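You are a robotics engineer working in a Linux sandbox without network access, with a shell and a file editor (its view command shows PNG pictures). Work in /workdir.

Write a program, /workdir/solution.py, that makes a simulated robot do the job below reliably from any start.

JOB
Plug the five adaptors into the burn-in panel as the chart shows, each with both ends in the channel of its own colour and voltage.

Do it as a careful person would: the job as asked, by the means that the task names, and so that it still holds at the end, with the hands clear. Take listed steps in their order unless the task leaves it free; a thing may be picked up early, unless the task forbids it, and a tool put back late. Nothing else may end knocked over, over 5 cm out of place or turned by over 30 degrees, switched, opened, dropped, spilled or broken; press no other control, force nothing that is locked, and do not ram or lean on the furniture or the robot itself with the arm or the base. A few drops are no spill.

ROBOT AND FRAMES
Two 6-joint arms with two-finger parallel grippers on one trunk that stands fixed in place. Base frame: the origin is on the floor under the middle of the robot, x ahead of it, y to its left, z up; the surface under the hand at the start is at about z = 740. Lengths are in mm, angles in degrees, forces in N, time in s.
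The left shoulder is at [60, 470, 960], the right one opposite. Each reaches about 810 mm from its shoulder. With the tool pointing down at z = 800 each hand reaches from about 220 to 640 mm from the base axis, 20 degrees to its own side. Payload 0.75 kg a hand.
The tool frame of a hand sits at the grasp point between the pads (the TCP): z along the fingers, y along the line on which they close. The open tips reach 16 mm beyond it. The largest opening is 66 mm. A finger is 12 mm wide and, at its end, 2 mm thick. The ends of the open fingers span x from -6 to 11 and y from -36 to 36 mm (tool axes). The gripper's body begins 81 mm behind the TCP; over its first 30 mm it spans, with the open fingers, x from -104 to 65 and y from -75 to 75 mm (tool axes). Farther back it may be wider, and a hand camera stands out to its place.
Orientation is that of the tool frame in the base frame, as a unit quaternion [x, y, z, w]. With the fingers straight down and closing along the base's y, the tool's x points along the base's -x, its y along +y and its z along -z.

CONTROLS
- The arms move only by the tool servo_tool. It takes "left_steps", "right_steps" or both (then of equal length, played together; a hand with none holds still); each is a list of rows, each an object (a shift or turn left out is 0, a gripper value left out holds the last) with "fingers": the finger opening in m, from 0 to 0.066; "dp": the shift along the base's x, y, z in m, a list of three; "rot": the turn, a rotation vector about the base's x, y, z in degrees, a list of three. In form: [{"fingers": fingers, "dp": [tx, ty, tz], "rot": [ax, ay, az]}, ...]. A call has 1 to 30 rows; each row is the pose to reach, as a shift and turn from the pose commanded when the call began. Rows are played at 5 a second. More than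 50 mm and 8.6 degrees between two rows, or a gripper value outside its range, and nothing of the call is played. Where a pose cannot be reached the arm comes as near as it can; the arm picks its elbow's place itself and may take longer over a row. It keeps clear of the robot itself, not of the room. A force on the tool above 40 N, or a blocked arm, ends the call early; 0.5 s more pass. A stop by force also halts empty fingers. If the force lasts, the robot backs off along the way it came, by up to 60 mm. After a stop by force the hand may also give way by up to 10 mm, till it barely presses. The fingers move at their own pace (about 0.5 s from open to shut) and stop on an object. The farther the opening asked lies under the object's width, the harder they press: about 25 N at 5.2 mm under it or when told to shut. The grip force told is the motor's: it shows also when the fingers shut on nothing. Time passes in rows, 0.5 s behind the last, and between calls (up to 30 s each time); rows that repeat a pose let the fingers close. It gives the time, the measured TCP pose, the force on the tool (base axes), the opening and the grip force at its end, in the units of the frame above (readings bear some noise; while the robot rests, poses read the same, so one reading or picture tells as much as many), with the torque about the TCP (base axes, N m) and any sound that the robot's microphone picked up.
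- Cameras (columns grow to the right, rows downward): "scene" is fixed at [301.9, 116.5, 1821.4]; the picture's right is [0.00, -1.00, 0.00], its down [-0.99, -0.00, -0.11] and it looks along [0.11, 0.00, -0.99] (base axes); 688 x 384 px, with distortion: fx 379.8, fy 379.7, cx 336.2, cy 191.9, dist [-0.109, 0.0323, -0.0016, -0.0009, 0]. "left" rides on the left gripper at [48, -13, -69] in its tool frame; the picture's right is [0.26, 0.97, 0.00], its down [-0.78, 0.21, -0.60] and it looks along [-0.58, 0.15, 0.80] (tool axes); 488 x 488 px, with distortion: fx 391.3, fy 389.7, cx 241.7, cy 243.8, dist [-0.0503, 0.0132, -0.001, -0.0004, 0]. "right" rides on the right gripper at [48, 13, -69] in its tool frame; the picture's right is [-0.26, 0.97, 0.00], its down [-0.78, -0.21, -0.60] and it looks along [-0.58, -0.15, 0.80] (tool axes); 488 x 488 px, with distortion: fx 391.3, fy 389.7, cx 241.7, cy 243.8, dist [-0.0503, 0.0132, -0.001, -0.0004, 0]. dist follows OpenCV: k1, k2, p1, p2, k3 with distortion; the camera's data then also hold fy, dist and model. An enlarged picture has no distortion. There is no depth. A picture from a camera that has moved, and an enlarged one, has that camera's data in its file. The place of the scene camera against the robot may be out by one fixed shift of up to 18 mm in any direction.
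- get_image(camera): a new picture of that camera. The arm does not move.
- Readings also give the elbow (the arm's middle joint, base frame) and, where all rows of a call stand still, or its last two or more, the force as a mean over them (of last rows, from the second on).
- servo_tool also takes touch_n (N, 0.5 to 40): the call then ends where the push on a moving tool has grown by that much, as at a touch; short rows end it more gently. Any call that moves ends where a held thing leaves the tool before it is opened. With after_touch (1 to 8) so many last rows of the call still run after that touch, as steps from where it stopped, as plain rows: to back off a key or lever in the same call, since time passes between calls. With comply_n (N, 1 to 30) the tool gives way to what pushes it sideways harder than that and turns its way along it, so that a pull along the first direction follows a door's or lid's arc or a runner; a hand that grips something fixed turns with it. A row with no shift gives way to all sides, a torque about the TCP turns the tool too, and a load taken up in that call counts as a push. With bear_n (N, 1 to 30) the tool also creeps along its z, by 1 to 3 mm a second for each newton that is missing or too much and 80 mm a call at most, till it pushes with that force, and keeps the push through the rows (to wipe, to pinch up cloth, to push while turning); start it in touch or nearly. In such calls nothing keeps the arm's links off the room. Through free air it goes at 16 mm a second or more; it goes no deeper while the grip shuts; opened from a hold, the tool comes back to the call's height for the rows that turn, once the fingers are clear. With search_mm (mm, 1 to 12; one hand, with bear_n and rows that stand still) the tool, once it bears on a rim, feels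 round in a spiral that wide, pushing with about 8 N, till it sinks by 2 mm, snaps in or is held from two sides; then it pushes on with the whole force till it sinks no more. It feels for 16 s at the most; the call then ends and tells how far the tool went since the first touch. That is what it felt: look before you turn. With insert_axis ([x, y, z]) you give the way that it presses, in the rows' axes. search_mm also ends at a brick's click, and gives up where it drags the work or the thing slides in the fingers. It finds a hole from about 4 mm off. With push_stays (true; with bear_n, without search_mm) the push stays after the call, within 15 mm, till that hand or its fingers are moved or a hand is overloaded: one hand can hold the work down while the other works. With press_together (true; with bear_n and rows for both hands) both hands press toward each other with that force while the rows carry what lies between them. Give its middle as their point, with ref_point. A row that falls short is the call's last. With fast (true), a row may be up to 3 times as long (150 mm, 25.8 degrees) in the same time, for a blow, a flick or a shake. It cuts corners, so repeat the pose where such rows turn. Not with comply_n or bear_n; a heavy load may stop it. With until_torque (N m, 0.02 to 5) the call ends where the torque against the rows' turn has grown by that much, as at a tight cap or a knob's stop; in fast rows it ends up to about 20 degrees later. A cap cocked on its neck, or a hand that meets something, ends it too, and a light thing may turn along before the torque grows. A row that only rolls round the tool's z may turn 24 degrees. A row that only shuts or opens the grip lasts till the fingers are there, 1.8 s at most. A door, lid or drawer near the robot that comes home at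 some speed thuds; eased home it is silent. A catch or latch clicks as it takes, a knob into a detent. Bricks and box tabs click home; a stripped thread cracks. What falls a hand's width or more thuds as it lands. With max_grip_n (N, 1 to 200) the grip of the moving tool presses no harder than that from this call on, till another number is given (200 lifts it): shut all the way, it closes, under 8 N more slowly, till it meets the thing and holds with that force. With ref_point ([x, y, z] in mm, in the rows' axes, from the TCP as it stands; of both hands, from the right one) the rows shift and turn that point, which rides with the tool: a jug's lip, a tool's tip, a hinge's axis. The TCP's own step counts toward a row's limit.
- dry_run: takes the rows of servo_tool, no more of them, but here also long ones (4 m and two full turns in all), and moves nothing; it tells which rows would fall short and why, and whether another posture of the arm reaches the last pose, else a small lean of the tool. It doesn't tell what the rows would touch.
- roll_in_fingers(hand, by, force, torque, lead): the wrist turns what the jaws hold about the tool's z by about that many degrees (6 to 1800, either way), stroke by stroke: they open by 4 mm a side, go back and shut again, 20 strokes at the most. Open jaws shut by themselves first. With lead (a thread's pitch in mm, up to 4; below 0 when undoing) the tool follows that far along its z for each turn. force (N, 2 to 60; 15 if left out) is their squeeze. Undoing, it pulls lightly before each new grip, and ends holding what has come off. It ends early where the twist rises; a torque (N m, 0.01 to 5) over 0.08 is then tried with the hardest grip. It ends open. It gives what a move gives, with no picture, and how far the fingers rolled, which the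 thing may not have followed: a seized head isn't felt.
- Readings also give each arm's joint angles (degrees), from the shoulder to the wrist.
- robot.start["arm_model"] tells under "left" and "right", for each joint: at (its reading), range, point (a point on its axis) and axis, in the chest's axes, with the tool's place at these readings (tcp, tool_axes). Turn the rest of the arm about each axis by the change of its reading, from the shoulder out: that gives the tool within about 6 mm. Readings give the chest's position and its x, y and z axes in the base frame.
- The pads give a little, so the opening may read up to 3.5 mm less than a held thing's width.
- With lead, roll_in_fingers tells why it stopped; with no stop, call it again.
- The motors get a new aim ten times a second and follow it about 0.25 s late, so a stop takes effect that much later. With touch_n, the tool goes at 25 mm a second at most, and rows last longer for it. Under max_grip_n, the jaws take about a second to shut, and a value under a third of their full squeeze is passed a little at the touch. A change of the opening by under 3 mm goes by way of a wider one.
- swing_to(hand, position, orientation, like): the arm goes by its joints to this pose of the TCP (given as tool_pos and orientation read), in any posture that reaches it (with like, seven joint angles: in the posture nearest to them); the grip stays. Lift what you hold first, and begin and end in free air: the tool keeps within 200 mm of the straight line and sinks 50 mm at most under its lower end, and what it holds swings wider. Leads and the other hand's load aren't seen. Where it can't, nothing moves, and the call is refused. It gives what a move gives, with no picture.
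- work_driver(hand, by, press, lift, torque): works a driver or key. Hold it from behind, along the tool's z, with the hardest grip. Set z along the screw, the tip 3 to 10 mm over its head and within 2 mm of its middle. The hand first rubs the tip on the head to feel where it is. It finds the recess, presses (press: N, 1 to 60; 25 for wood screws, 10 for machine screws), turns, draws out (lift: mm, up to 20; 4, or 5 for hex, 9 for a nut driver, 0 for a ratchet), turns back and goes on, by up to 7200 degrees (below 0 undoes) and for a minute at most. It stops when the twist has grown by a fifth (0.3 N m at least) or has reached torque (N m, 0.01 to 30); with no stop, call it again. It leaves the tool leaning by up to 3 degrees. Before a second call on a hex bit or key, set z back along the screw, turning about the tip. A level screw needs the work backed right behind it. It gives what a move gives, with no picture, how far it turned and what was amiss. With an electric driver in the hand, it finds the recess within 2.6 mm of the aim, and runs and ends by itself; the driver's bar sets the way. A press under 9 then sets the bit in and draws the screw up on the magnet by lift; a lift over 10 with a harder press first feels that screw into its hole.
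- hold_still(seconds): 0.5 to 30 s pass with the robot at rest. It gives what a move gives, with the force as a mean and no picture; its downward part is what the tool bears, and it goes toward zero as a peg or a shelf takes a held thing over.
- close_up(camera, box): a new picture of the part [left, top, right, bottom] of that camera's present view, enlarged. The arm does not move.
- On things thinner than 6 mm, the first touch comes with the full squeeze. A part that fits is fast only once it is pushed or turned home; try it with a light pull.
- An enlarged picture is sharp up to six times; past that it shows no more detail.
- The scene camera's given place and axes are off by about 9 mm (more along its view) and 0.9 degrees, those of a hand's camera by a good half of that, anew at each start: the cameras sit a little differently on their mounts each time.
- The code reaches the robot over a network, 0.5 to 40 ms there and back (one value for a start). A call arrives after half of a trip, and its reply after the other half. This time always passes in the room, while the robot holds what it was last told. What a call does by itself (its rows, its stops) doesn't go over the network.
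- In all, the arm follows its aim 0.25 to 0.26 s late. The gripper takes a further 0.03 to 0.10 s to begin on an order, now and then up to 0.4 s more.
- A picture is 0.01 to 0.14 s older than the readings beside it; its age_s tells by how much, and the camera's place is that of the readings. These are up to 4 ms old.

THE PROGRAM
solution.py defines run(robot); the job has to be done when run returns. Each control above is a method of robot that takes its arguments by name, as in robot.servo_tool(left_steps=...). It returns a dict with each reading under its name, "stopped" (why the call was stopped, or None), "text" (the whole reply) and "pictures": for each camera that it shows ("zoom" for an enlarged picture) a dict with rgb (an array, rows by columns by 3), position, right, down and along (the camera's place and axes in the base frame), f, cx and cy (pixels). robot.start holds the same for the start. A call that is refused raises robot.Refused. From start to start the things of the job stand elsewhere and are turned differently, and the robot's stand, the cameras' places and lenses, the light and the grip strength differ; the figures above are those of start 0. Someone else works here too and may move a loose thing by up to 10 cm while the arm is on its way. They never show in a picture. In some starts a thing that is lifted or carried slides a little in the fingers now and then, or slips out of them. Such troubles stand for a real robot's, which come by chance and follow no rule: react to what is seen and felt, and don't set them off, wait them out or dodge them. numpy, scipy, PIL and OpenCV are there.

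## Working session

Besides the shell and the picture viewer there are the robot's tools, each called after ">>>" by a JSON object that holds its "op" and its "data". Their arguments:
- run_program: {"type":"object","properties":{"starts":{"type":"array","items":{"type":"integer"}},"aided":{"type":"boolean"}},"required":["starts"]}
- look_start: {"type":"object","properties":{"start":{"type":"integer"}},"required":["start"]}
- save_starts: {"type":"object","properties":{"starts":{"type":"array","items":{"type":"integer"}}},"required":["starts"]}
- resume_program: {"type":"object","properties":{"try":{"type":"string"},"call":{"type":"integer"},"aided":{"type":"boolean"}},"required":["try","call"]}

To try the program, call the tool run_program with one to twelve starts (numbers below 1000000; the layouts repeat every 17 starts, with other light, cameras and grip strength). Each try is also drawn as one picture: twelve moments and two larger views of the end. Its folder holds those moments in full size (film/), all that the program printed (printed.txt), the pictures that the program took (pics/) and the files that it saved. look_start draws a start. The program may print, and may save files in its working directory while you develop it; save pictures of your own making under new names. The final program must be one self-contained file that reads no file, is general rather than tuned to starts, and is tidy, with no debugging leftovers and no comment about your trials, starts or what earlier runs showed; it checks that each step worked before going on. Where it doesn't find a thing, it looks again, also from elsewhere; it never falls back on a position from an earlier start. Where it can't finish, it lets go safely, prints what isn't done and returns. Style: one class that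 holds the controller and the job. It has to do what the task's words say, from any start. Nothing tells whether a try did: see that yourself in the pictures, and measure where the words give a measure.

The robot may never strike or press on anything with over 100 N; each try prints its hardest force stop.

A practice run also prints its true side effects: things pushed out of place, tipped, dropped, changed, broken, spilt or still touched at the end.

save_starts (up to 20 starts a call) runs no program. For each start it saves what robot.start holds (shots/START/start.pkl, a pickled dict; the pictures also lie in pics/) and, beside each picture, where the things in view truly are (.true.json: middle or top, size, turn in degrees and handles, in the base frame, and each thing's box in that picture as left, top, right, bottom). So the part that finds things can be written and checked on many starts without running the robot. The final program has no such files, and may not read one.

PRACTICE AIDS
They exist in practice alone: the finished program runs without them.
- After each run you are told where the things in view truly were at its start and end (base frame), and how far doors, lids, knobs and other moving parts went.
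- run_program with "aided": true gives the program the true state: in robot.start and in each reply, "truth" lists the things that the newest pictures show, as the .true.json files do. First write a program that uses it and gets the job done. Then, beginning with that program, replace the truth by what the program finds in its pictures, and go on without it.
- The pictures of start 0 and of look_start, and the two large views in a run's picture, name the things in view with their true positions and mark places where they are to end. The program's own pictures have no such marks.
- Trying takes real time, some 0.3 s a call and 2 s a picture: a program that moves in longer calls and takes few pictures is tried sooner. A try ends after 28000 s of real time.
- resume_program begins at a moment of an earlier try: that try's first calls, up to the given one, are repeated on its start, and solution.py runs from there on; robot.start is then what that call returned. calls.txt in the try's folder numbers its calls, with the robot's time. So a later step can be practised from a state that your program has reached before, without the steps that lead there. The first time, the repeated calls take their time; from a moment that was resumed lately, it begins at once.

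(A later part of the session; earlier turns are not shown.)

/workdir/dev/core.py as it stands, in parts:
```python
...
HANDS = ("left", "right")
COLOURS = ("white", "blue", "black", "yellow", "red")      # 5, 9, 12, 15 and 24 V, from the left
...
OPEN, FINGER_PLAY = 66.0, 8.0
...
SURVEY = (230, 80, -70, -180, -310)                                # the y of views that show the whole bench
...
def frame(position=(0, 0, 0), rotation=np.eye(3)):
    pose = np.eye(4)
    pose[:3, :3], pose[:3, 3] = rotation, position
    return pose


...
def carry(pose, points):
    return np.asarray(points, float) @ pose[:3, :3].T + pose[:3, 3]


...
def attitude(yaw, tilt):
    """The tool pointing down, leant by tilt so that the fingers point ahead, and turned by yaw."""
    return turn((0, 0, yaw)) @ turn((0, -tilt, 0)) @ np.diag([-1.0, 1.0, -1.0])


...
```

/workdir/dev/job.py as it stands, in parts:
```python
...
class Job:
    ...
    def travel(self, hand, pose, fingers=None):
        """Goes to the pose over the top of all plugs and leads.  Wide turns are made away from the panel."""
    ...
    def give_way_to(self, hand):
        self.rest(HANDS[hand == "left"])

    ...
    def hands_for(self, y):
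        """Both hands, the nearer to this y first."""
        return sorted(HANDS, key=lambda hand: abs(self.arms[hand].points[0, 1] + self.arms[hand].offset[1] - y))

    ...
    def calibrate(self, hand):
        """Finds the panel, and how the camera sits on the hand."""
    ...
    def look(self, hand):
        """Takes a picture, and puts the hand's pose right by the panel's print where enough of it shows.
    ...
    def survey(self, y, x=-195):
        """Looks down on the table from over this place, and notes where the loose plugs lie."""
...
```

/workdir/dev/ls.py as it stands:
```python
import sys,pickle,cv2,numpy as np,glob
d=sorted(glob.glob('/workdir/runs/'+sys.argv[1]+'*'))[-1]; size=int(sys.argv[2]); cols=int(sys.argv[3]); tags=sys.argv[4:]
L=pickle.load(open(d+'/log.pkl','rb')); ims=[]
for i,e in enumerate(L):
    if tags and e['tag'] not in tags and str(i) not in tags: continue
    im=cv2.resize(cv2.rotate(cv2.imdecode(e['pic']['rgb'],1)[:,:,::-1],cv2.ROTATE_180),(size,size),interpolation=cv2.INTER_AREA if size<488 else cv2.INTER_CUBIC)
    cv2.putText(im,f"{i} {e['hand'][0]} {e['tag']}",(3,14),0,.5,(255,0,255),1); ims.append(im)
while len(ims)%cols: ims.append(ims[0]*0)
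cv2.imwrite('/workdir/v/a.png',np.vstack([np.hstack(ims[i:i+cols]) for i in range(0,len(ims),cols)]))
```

View /workdir/runs/014_start9/film.png

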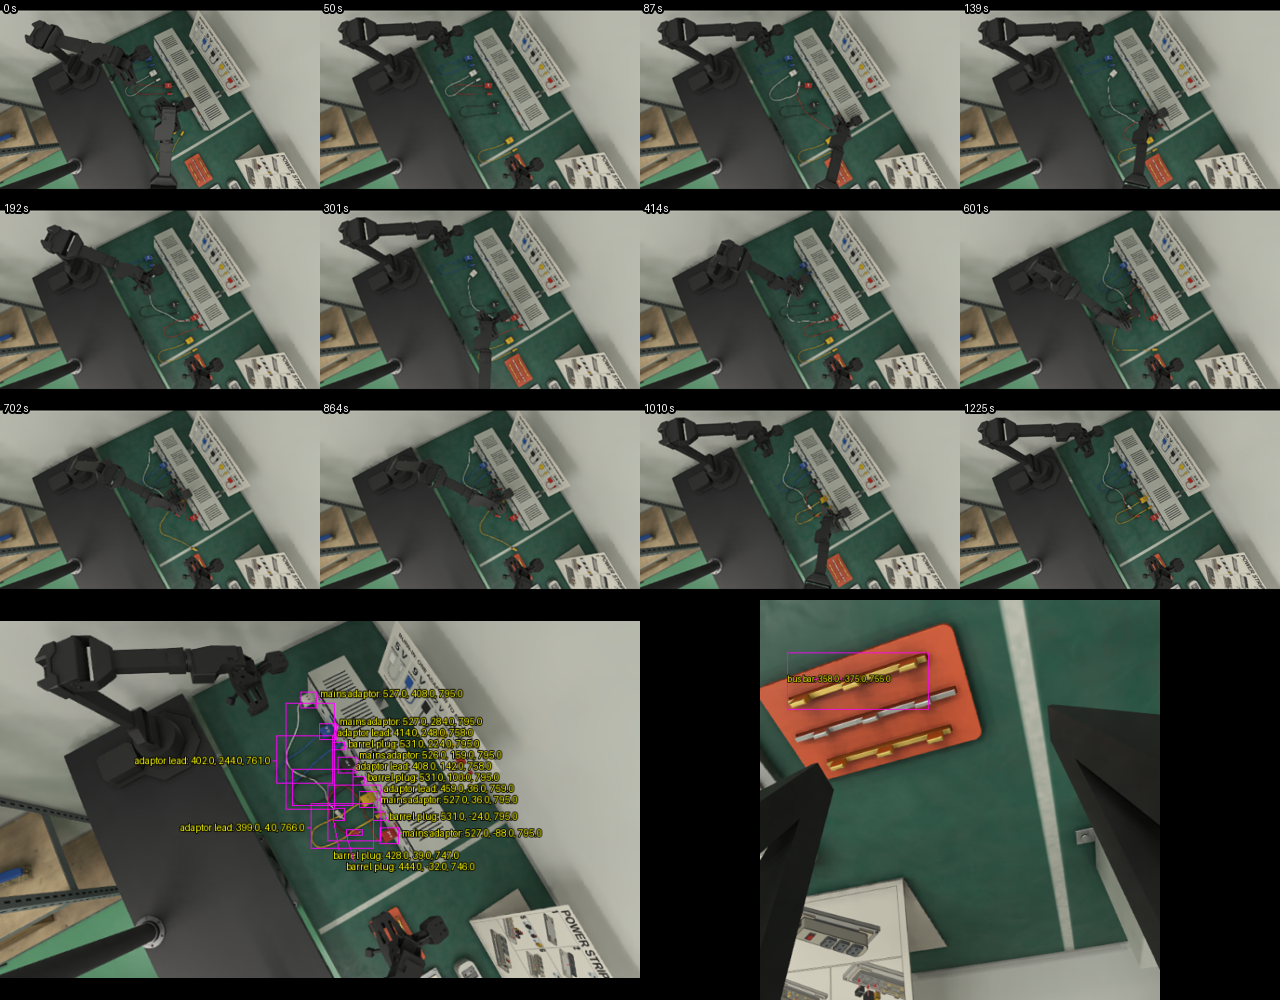

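```bash
cd /workdir/dev; cat lib.py; ls ../runs/014_start9 ../runs/014_start9/film; ls ../shots/9 ../shots/9/pics; python - <<'EOF'
import cv2,numpy as np,glob
ims=[]
for s in (7,8,9):
    f=glob.glob(f'/workdir/shots/{s}/pics/*scene.png')[0]
    im=cv2.imread(f); print(im.shape)
    ims.append(cv2.resize(im[80:200,220:480],None,fx=5,fy=5,interpolation=cv2.INTER_CUBIC))
cv2.imwrite('/workdir/v/a.png',np.vstack(ims))
EOF
```

```text
exec(open('core.py').read())
import pickle,glob
np.set_printoptions(suppress=True,precision=2,linewidth=220)
def getlog(pre): return pickle.load(open(sorted(glob.glob('../runs/'+pre+'*'))[-1]+'/log.pkl','rb'))
def viewof(e):
    v=make_view(dict(e['pic'],rgb=cv2.imdecode(e['pic']['rgb'],1))); v.camera=e['camera']; balance(v,e['grey']); return v
def draw(v,to_cam,solids,im=None,col=(255,0,255),s=1):
    im=cv2.resize((255*(v.rgb.clip(0,255)/255)**.6)[:,:,::-1].astype(np.uint8),None,fx=s,fy=s,interpolation=cv2.INTER_CUBIC) if im is None else im
    for sol in solids:
        for u in pixels(v,to_cam,outline(v,to_cam,sol,6)[0]): cv2.circle(im,tuple(int(round(a*s+(s-1)/2)) for a in u),1,col,-1)
    return im
import sys
def full(e):
    v=viewof(e); v.fingers=cover(v,[(inv(e['mount']),s) for s in finger_solids(e['opening'],70)],4); v.anchored=e['anchored']
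    plugs=[(socket_pose(*p),p[1]) for p in e['plugged']]+([(v.camera@inv(e['mount'])@e['held'],e['plug'][1])] if e['plug'] else [])
    v.hidden=v.fingers|cover(v,[(inv(v.camera)@p,SOLIDS[k]) for p,k in plugs],5); v.off_table=v.hidden|cover(v,[(inv(v.camera),PANEL_SOLID)],1)
    return v
def crop(v,pose,kind,marks=None,size=400,solids=None,gamma=.6):
    T=inv(v.camera)@pose; c=pixels(v,T,[-SHAPES[kind].length/2,0,0]); r=SHAPES[kind].length*1.05*v.lens[0,0]/norm(carry(T,[-SHAPES[kind].length/2,0,0])); s=size/2/r
    M=np.array([[-s,0,size/2+s*c[0]],[0,-s,size/2+s*c[1]]])
    im=cv2.warpAffine((255*(v.rgb.clip(0,255)/255)**gamma)[:,:,::-1].astype(np.uint8),M,(size,size),flags=cv2.INTER_CUBIC)
    for sol in solids or [SOLIDS[kind]]:
        for u in pixels(v,T,outline(v,T,sol,5)[0]): cv2.circle(im,tuple(int(round(a)) for a in M@np.r_[u,1]),1,(255,0,255),-1)
    if marks is not None:
        for u in marks: cv2.circle(im,tuple(int(round(a)) for a in M@np.r_[u,1]),1,(0,255,0),-1)
    return im
def sheet(ims,cols,name='a'):
    while len(ims)%cols: ims.append(ims[0]*0)
    cv2.imwrite(f'../v/{name}.png',np.vstack([np.hstack(ims[i:i+cols]) for i in range(0,len(ims),cols)]))
def cone(kind,r0,r1,l):
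    a=np.arange(16)*np.pi/8
    return np.vstack([np.c_[0*a+x-SHAPES[kind].length,r*np.cos(a),r*np.sin(a)] for x,r in((0,r0),(-l,r1))])
../runs/014_start9:
calls.txt
film
film.png
log.pkl
pics
printed.txt
rec.pkl
solution.py
trace.txt

../runs/014_start9/film:
00_0s.png
01_50s.png
02_87s.png
03_139s.png
04_192s.png
05_301s.png
06_414s.png
07_601s.png
08_702s.png
09_864s.png
10_1010s.png
11_1225s.png
../shots/9:
pics
start.pkl

../shots/9/pics:
000_left.json
000_left.png
000_left.true.json
000_right.json
000_right.png
000_right.true.json
000_scene.json
000_scene.png
000_scene.true.json
(384, 688, 3)
(384, 688, 3)
(384, 688, 3)
```

```bash
cd /workdir/dev; for s in 7 8 9; do python ls.py 014_start$s 488 3 0 1 2; cp ../v/a.png ../v/s$s.png; done; python -c "
import cv2,numpy as np
cv2.imwrite('/workdir/v/b.png',np.vstack([cv2.imread('/workdir/v/s%d.png'%s) for s in (7,8,9)]))"
```

```text
(no output)
```

View /workdir/v/b.png

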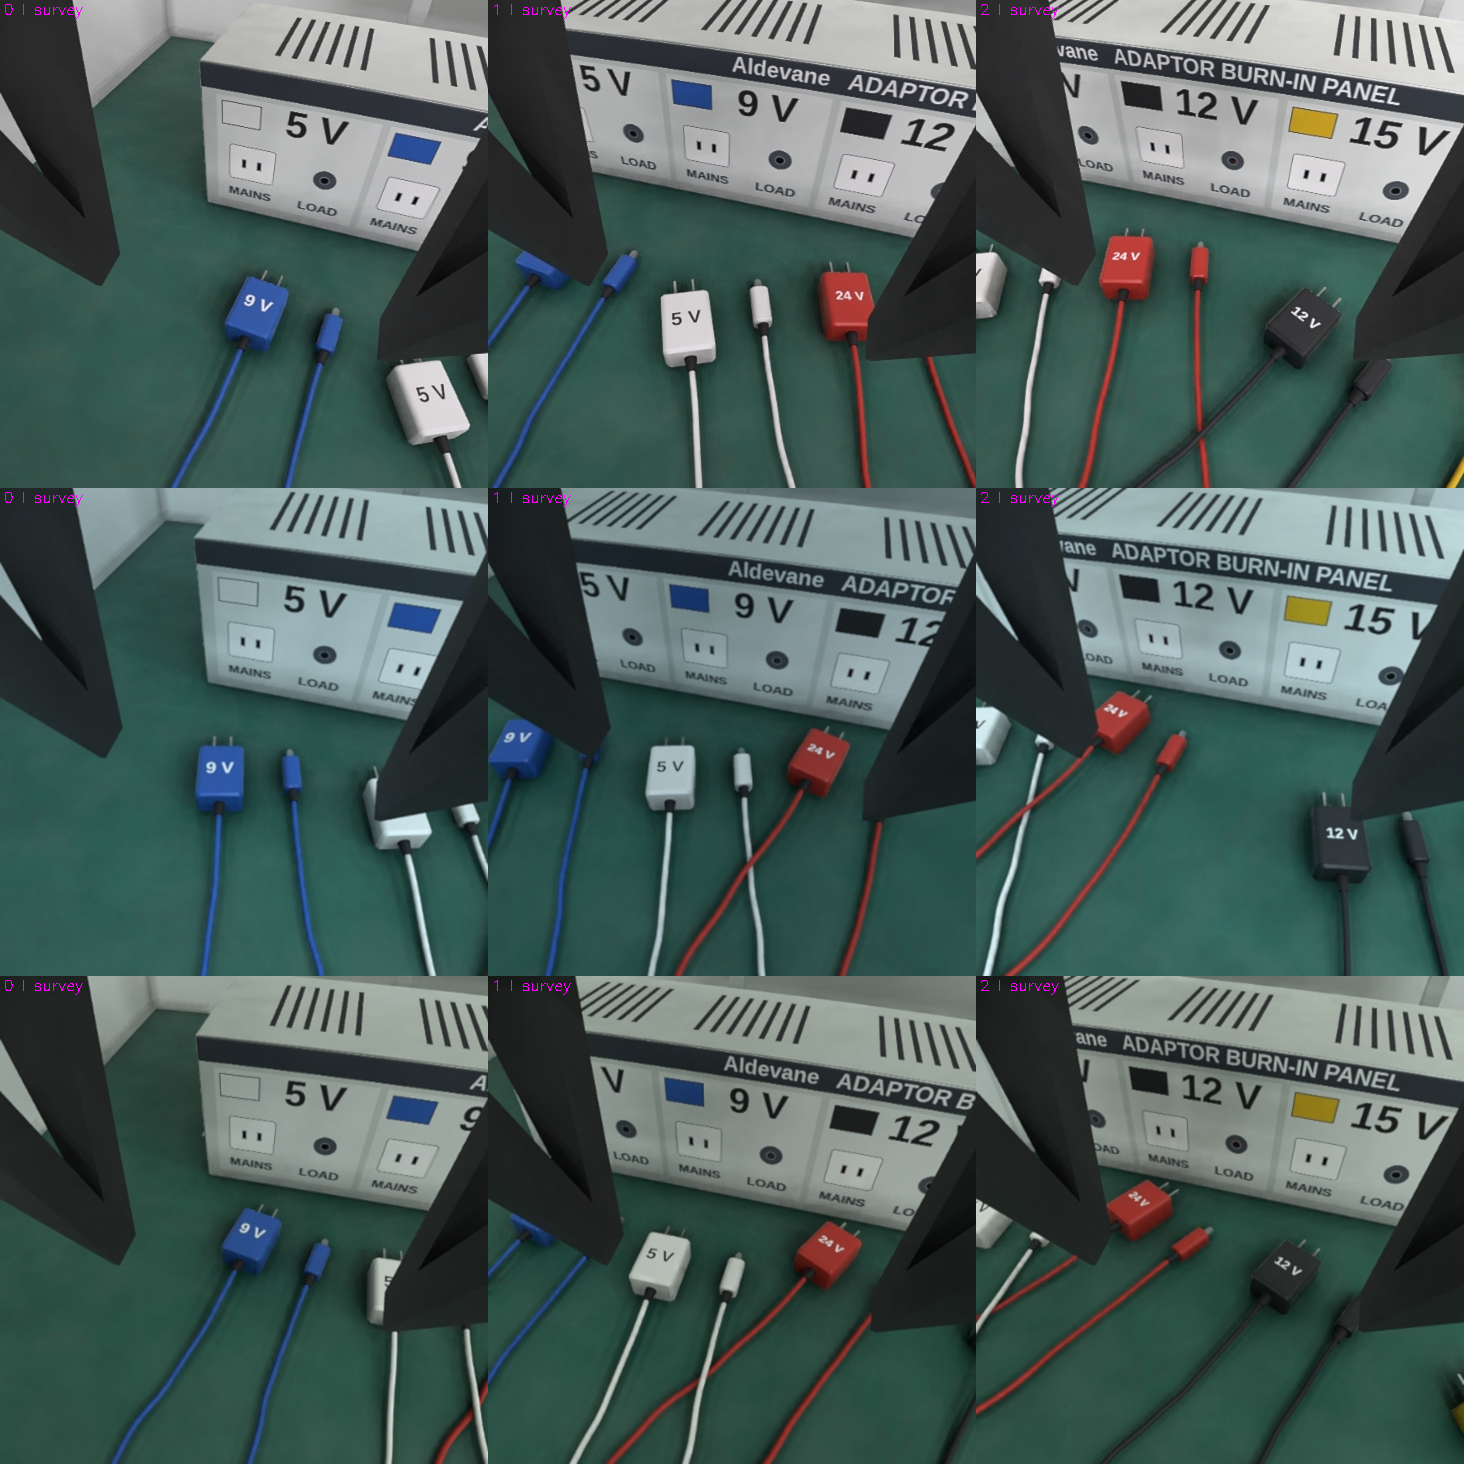

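```bash
cd /workdir/dev; python - <<'EOF'
import cv2,numpy as np,glob
ims=[]
for s in range(17):
    f=glob.glob(f'/workdir/shots/{s}/pics/*scene.png')[0]
    im=cv2.imread(f)
    im=cv2.resize(im[150:285,210:470],None,fx=2.4,fy=2.4,interpolation=cv2.INTER_CUBIC); im=(255*(im/255.)**.7).astype(np.uint8)
    cv2.putText(im,str(s),(3,20),0,.7,(255,0,255),2); ims.append(im)
ims.append(ims[0]*0)
cv2.imwrite('/workdir/v/a.png',np.vstack([np.hstack(ims[i:i+3]) for i in range(0,18,3)]))
EOF
```

```text
(no output)
```

View /workdir/v/a.png

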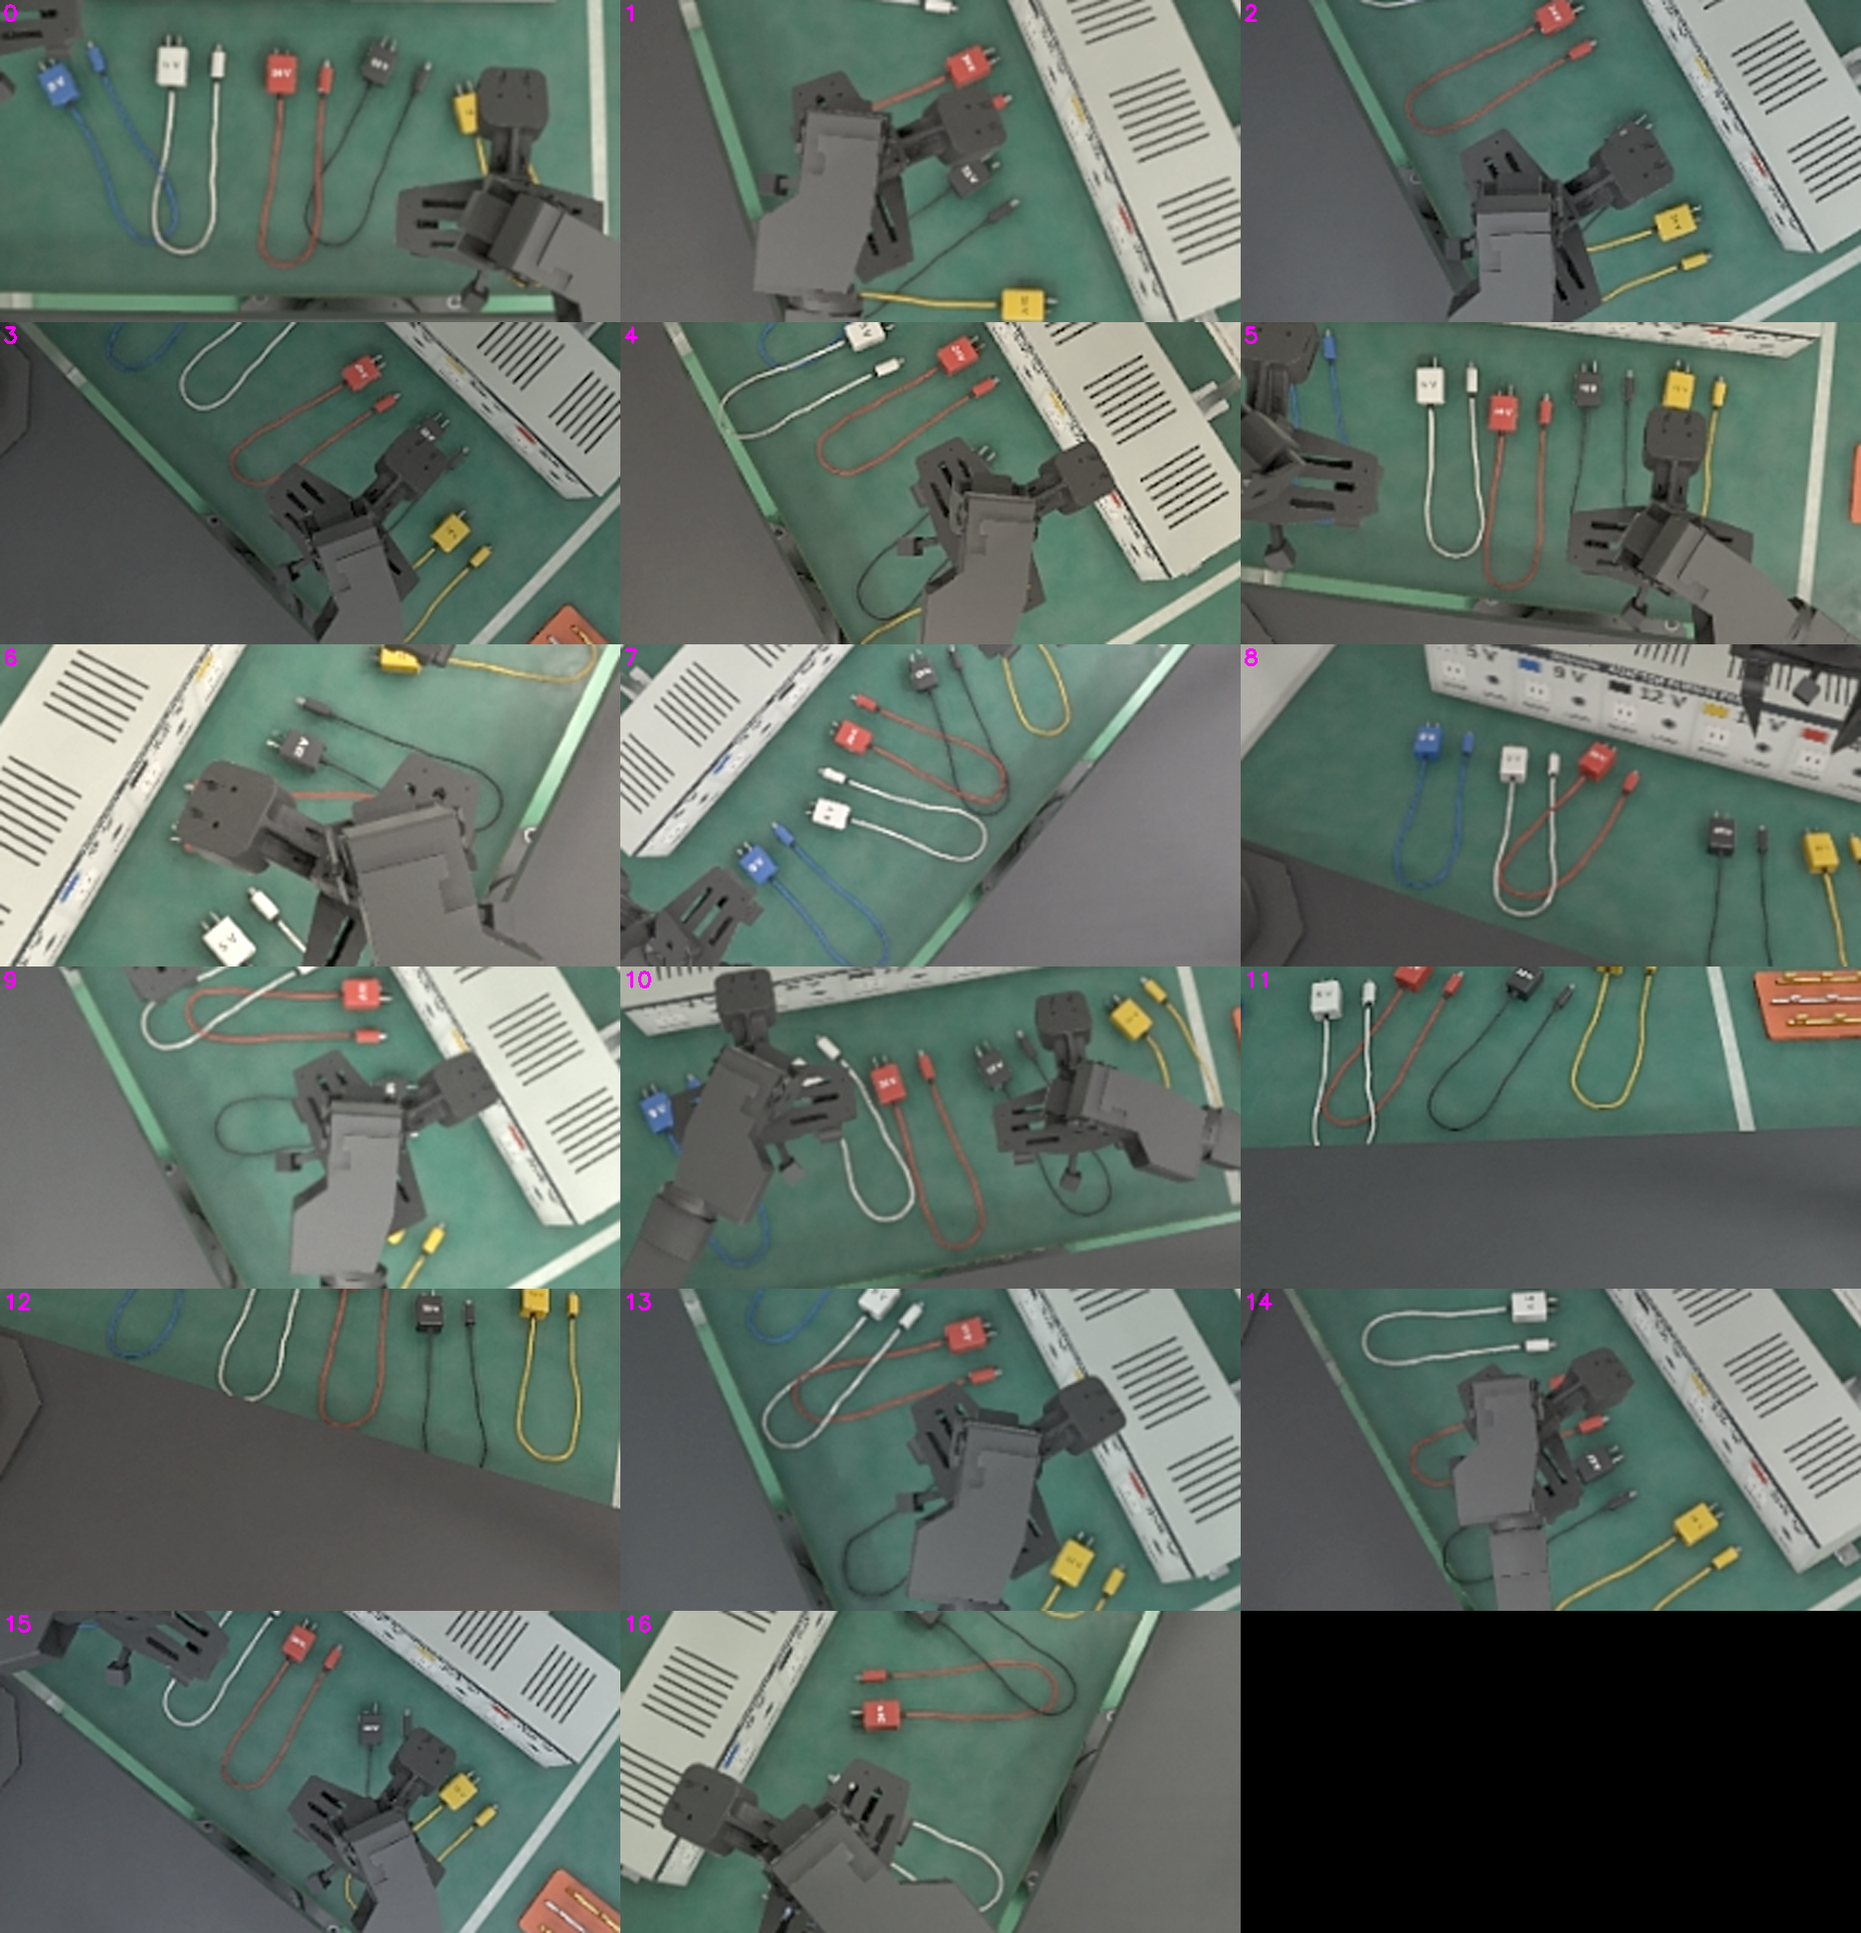

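```bash
cd /workdir/dev; cat > x_loops.py <<'EOF'


def EXPERIMENT(j):
    for hand in HANDS: j.calibrate(hand)
    for y in SURVEY: j.survey(y)
    order=sorted(COLOURS,key=lambda c:np.mean([p[1,3] for (o,_),p in j.places.items() if o==c]))
    for pair in zip(order,order[1:]):
        y=np.mean([carry(p,(-170,0,0))[1] for (o,_),p in j.places.items() if o in pair])
        hand=j.hands_for(y)[0]; j.give_way_to(hand)
        j.travel(hand,frame((-240,y,200),attitude(0,-15)),OPEN)
        j.stack.append('loops'); j.args=pair; j.look(hand); j.stack.pop()
EOF
cat core.py job.py debug.py x_loops.py > ../solution.py
```

```text
(no output)
```

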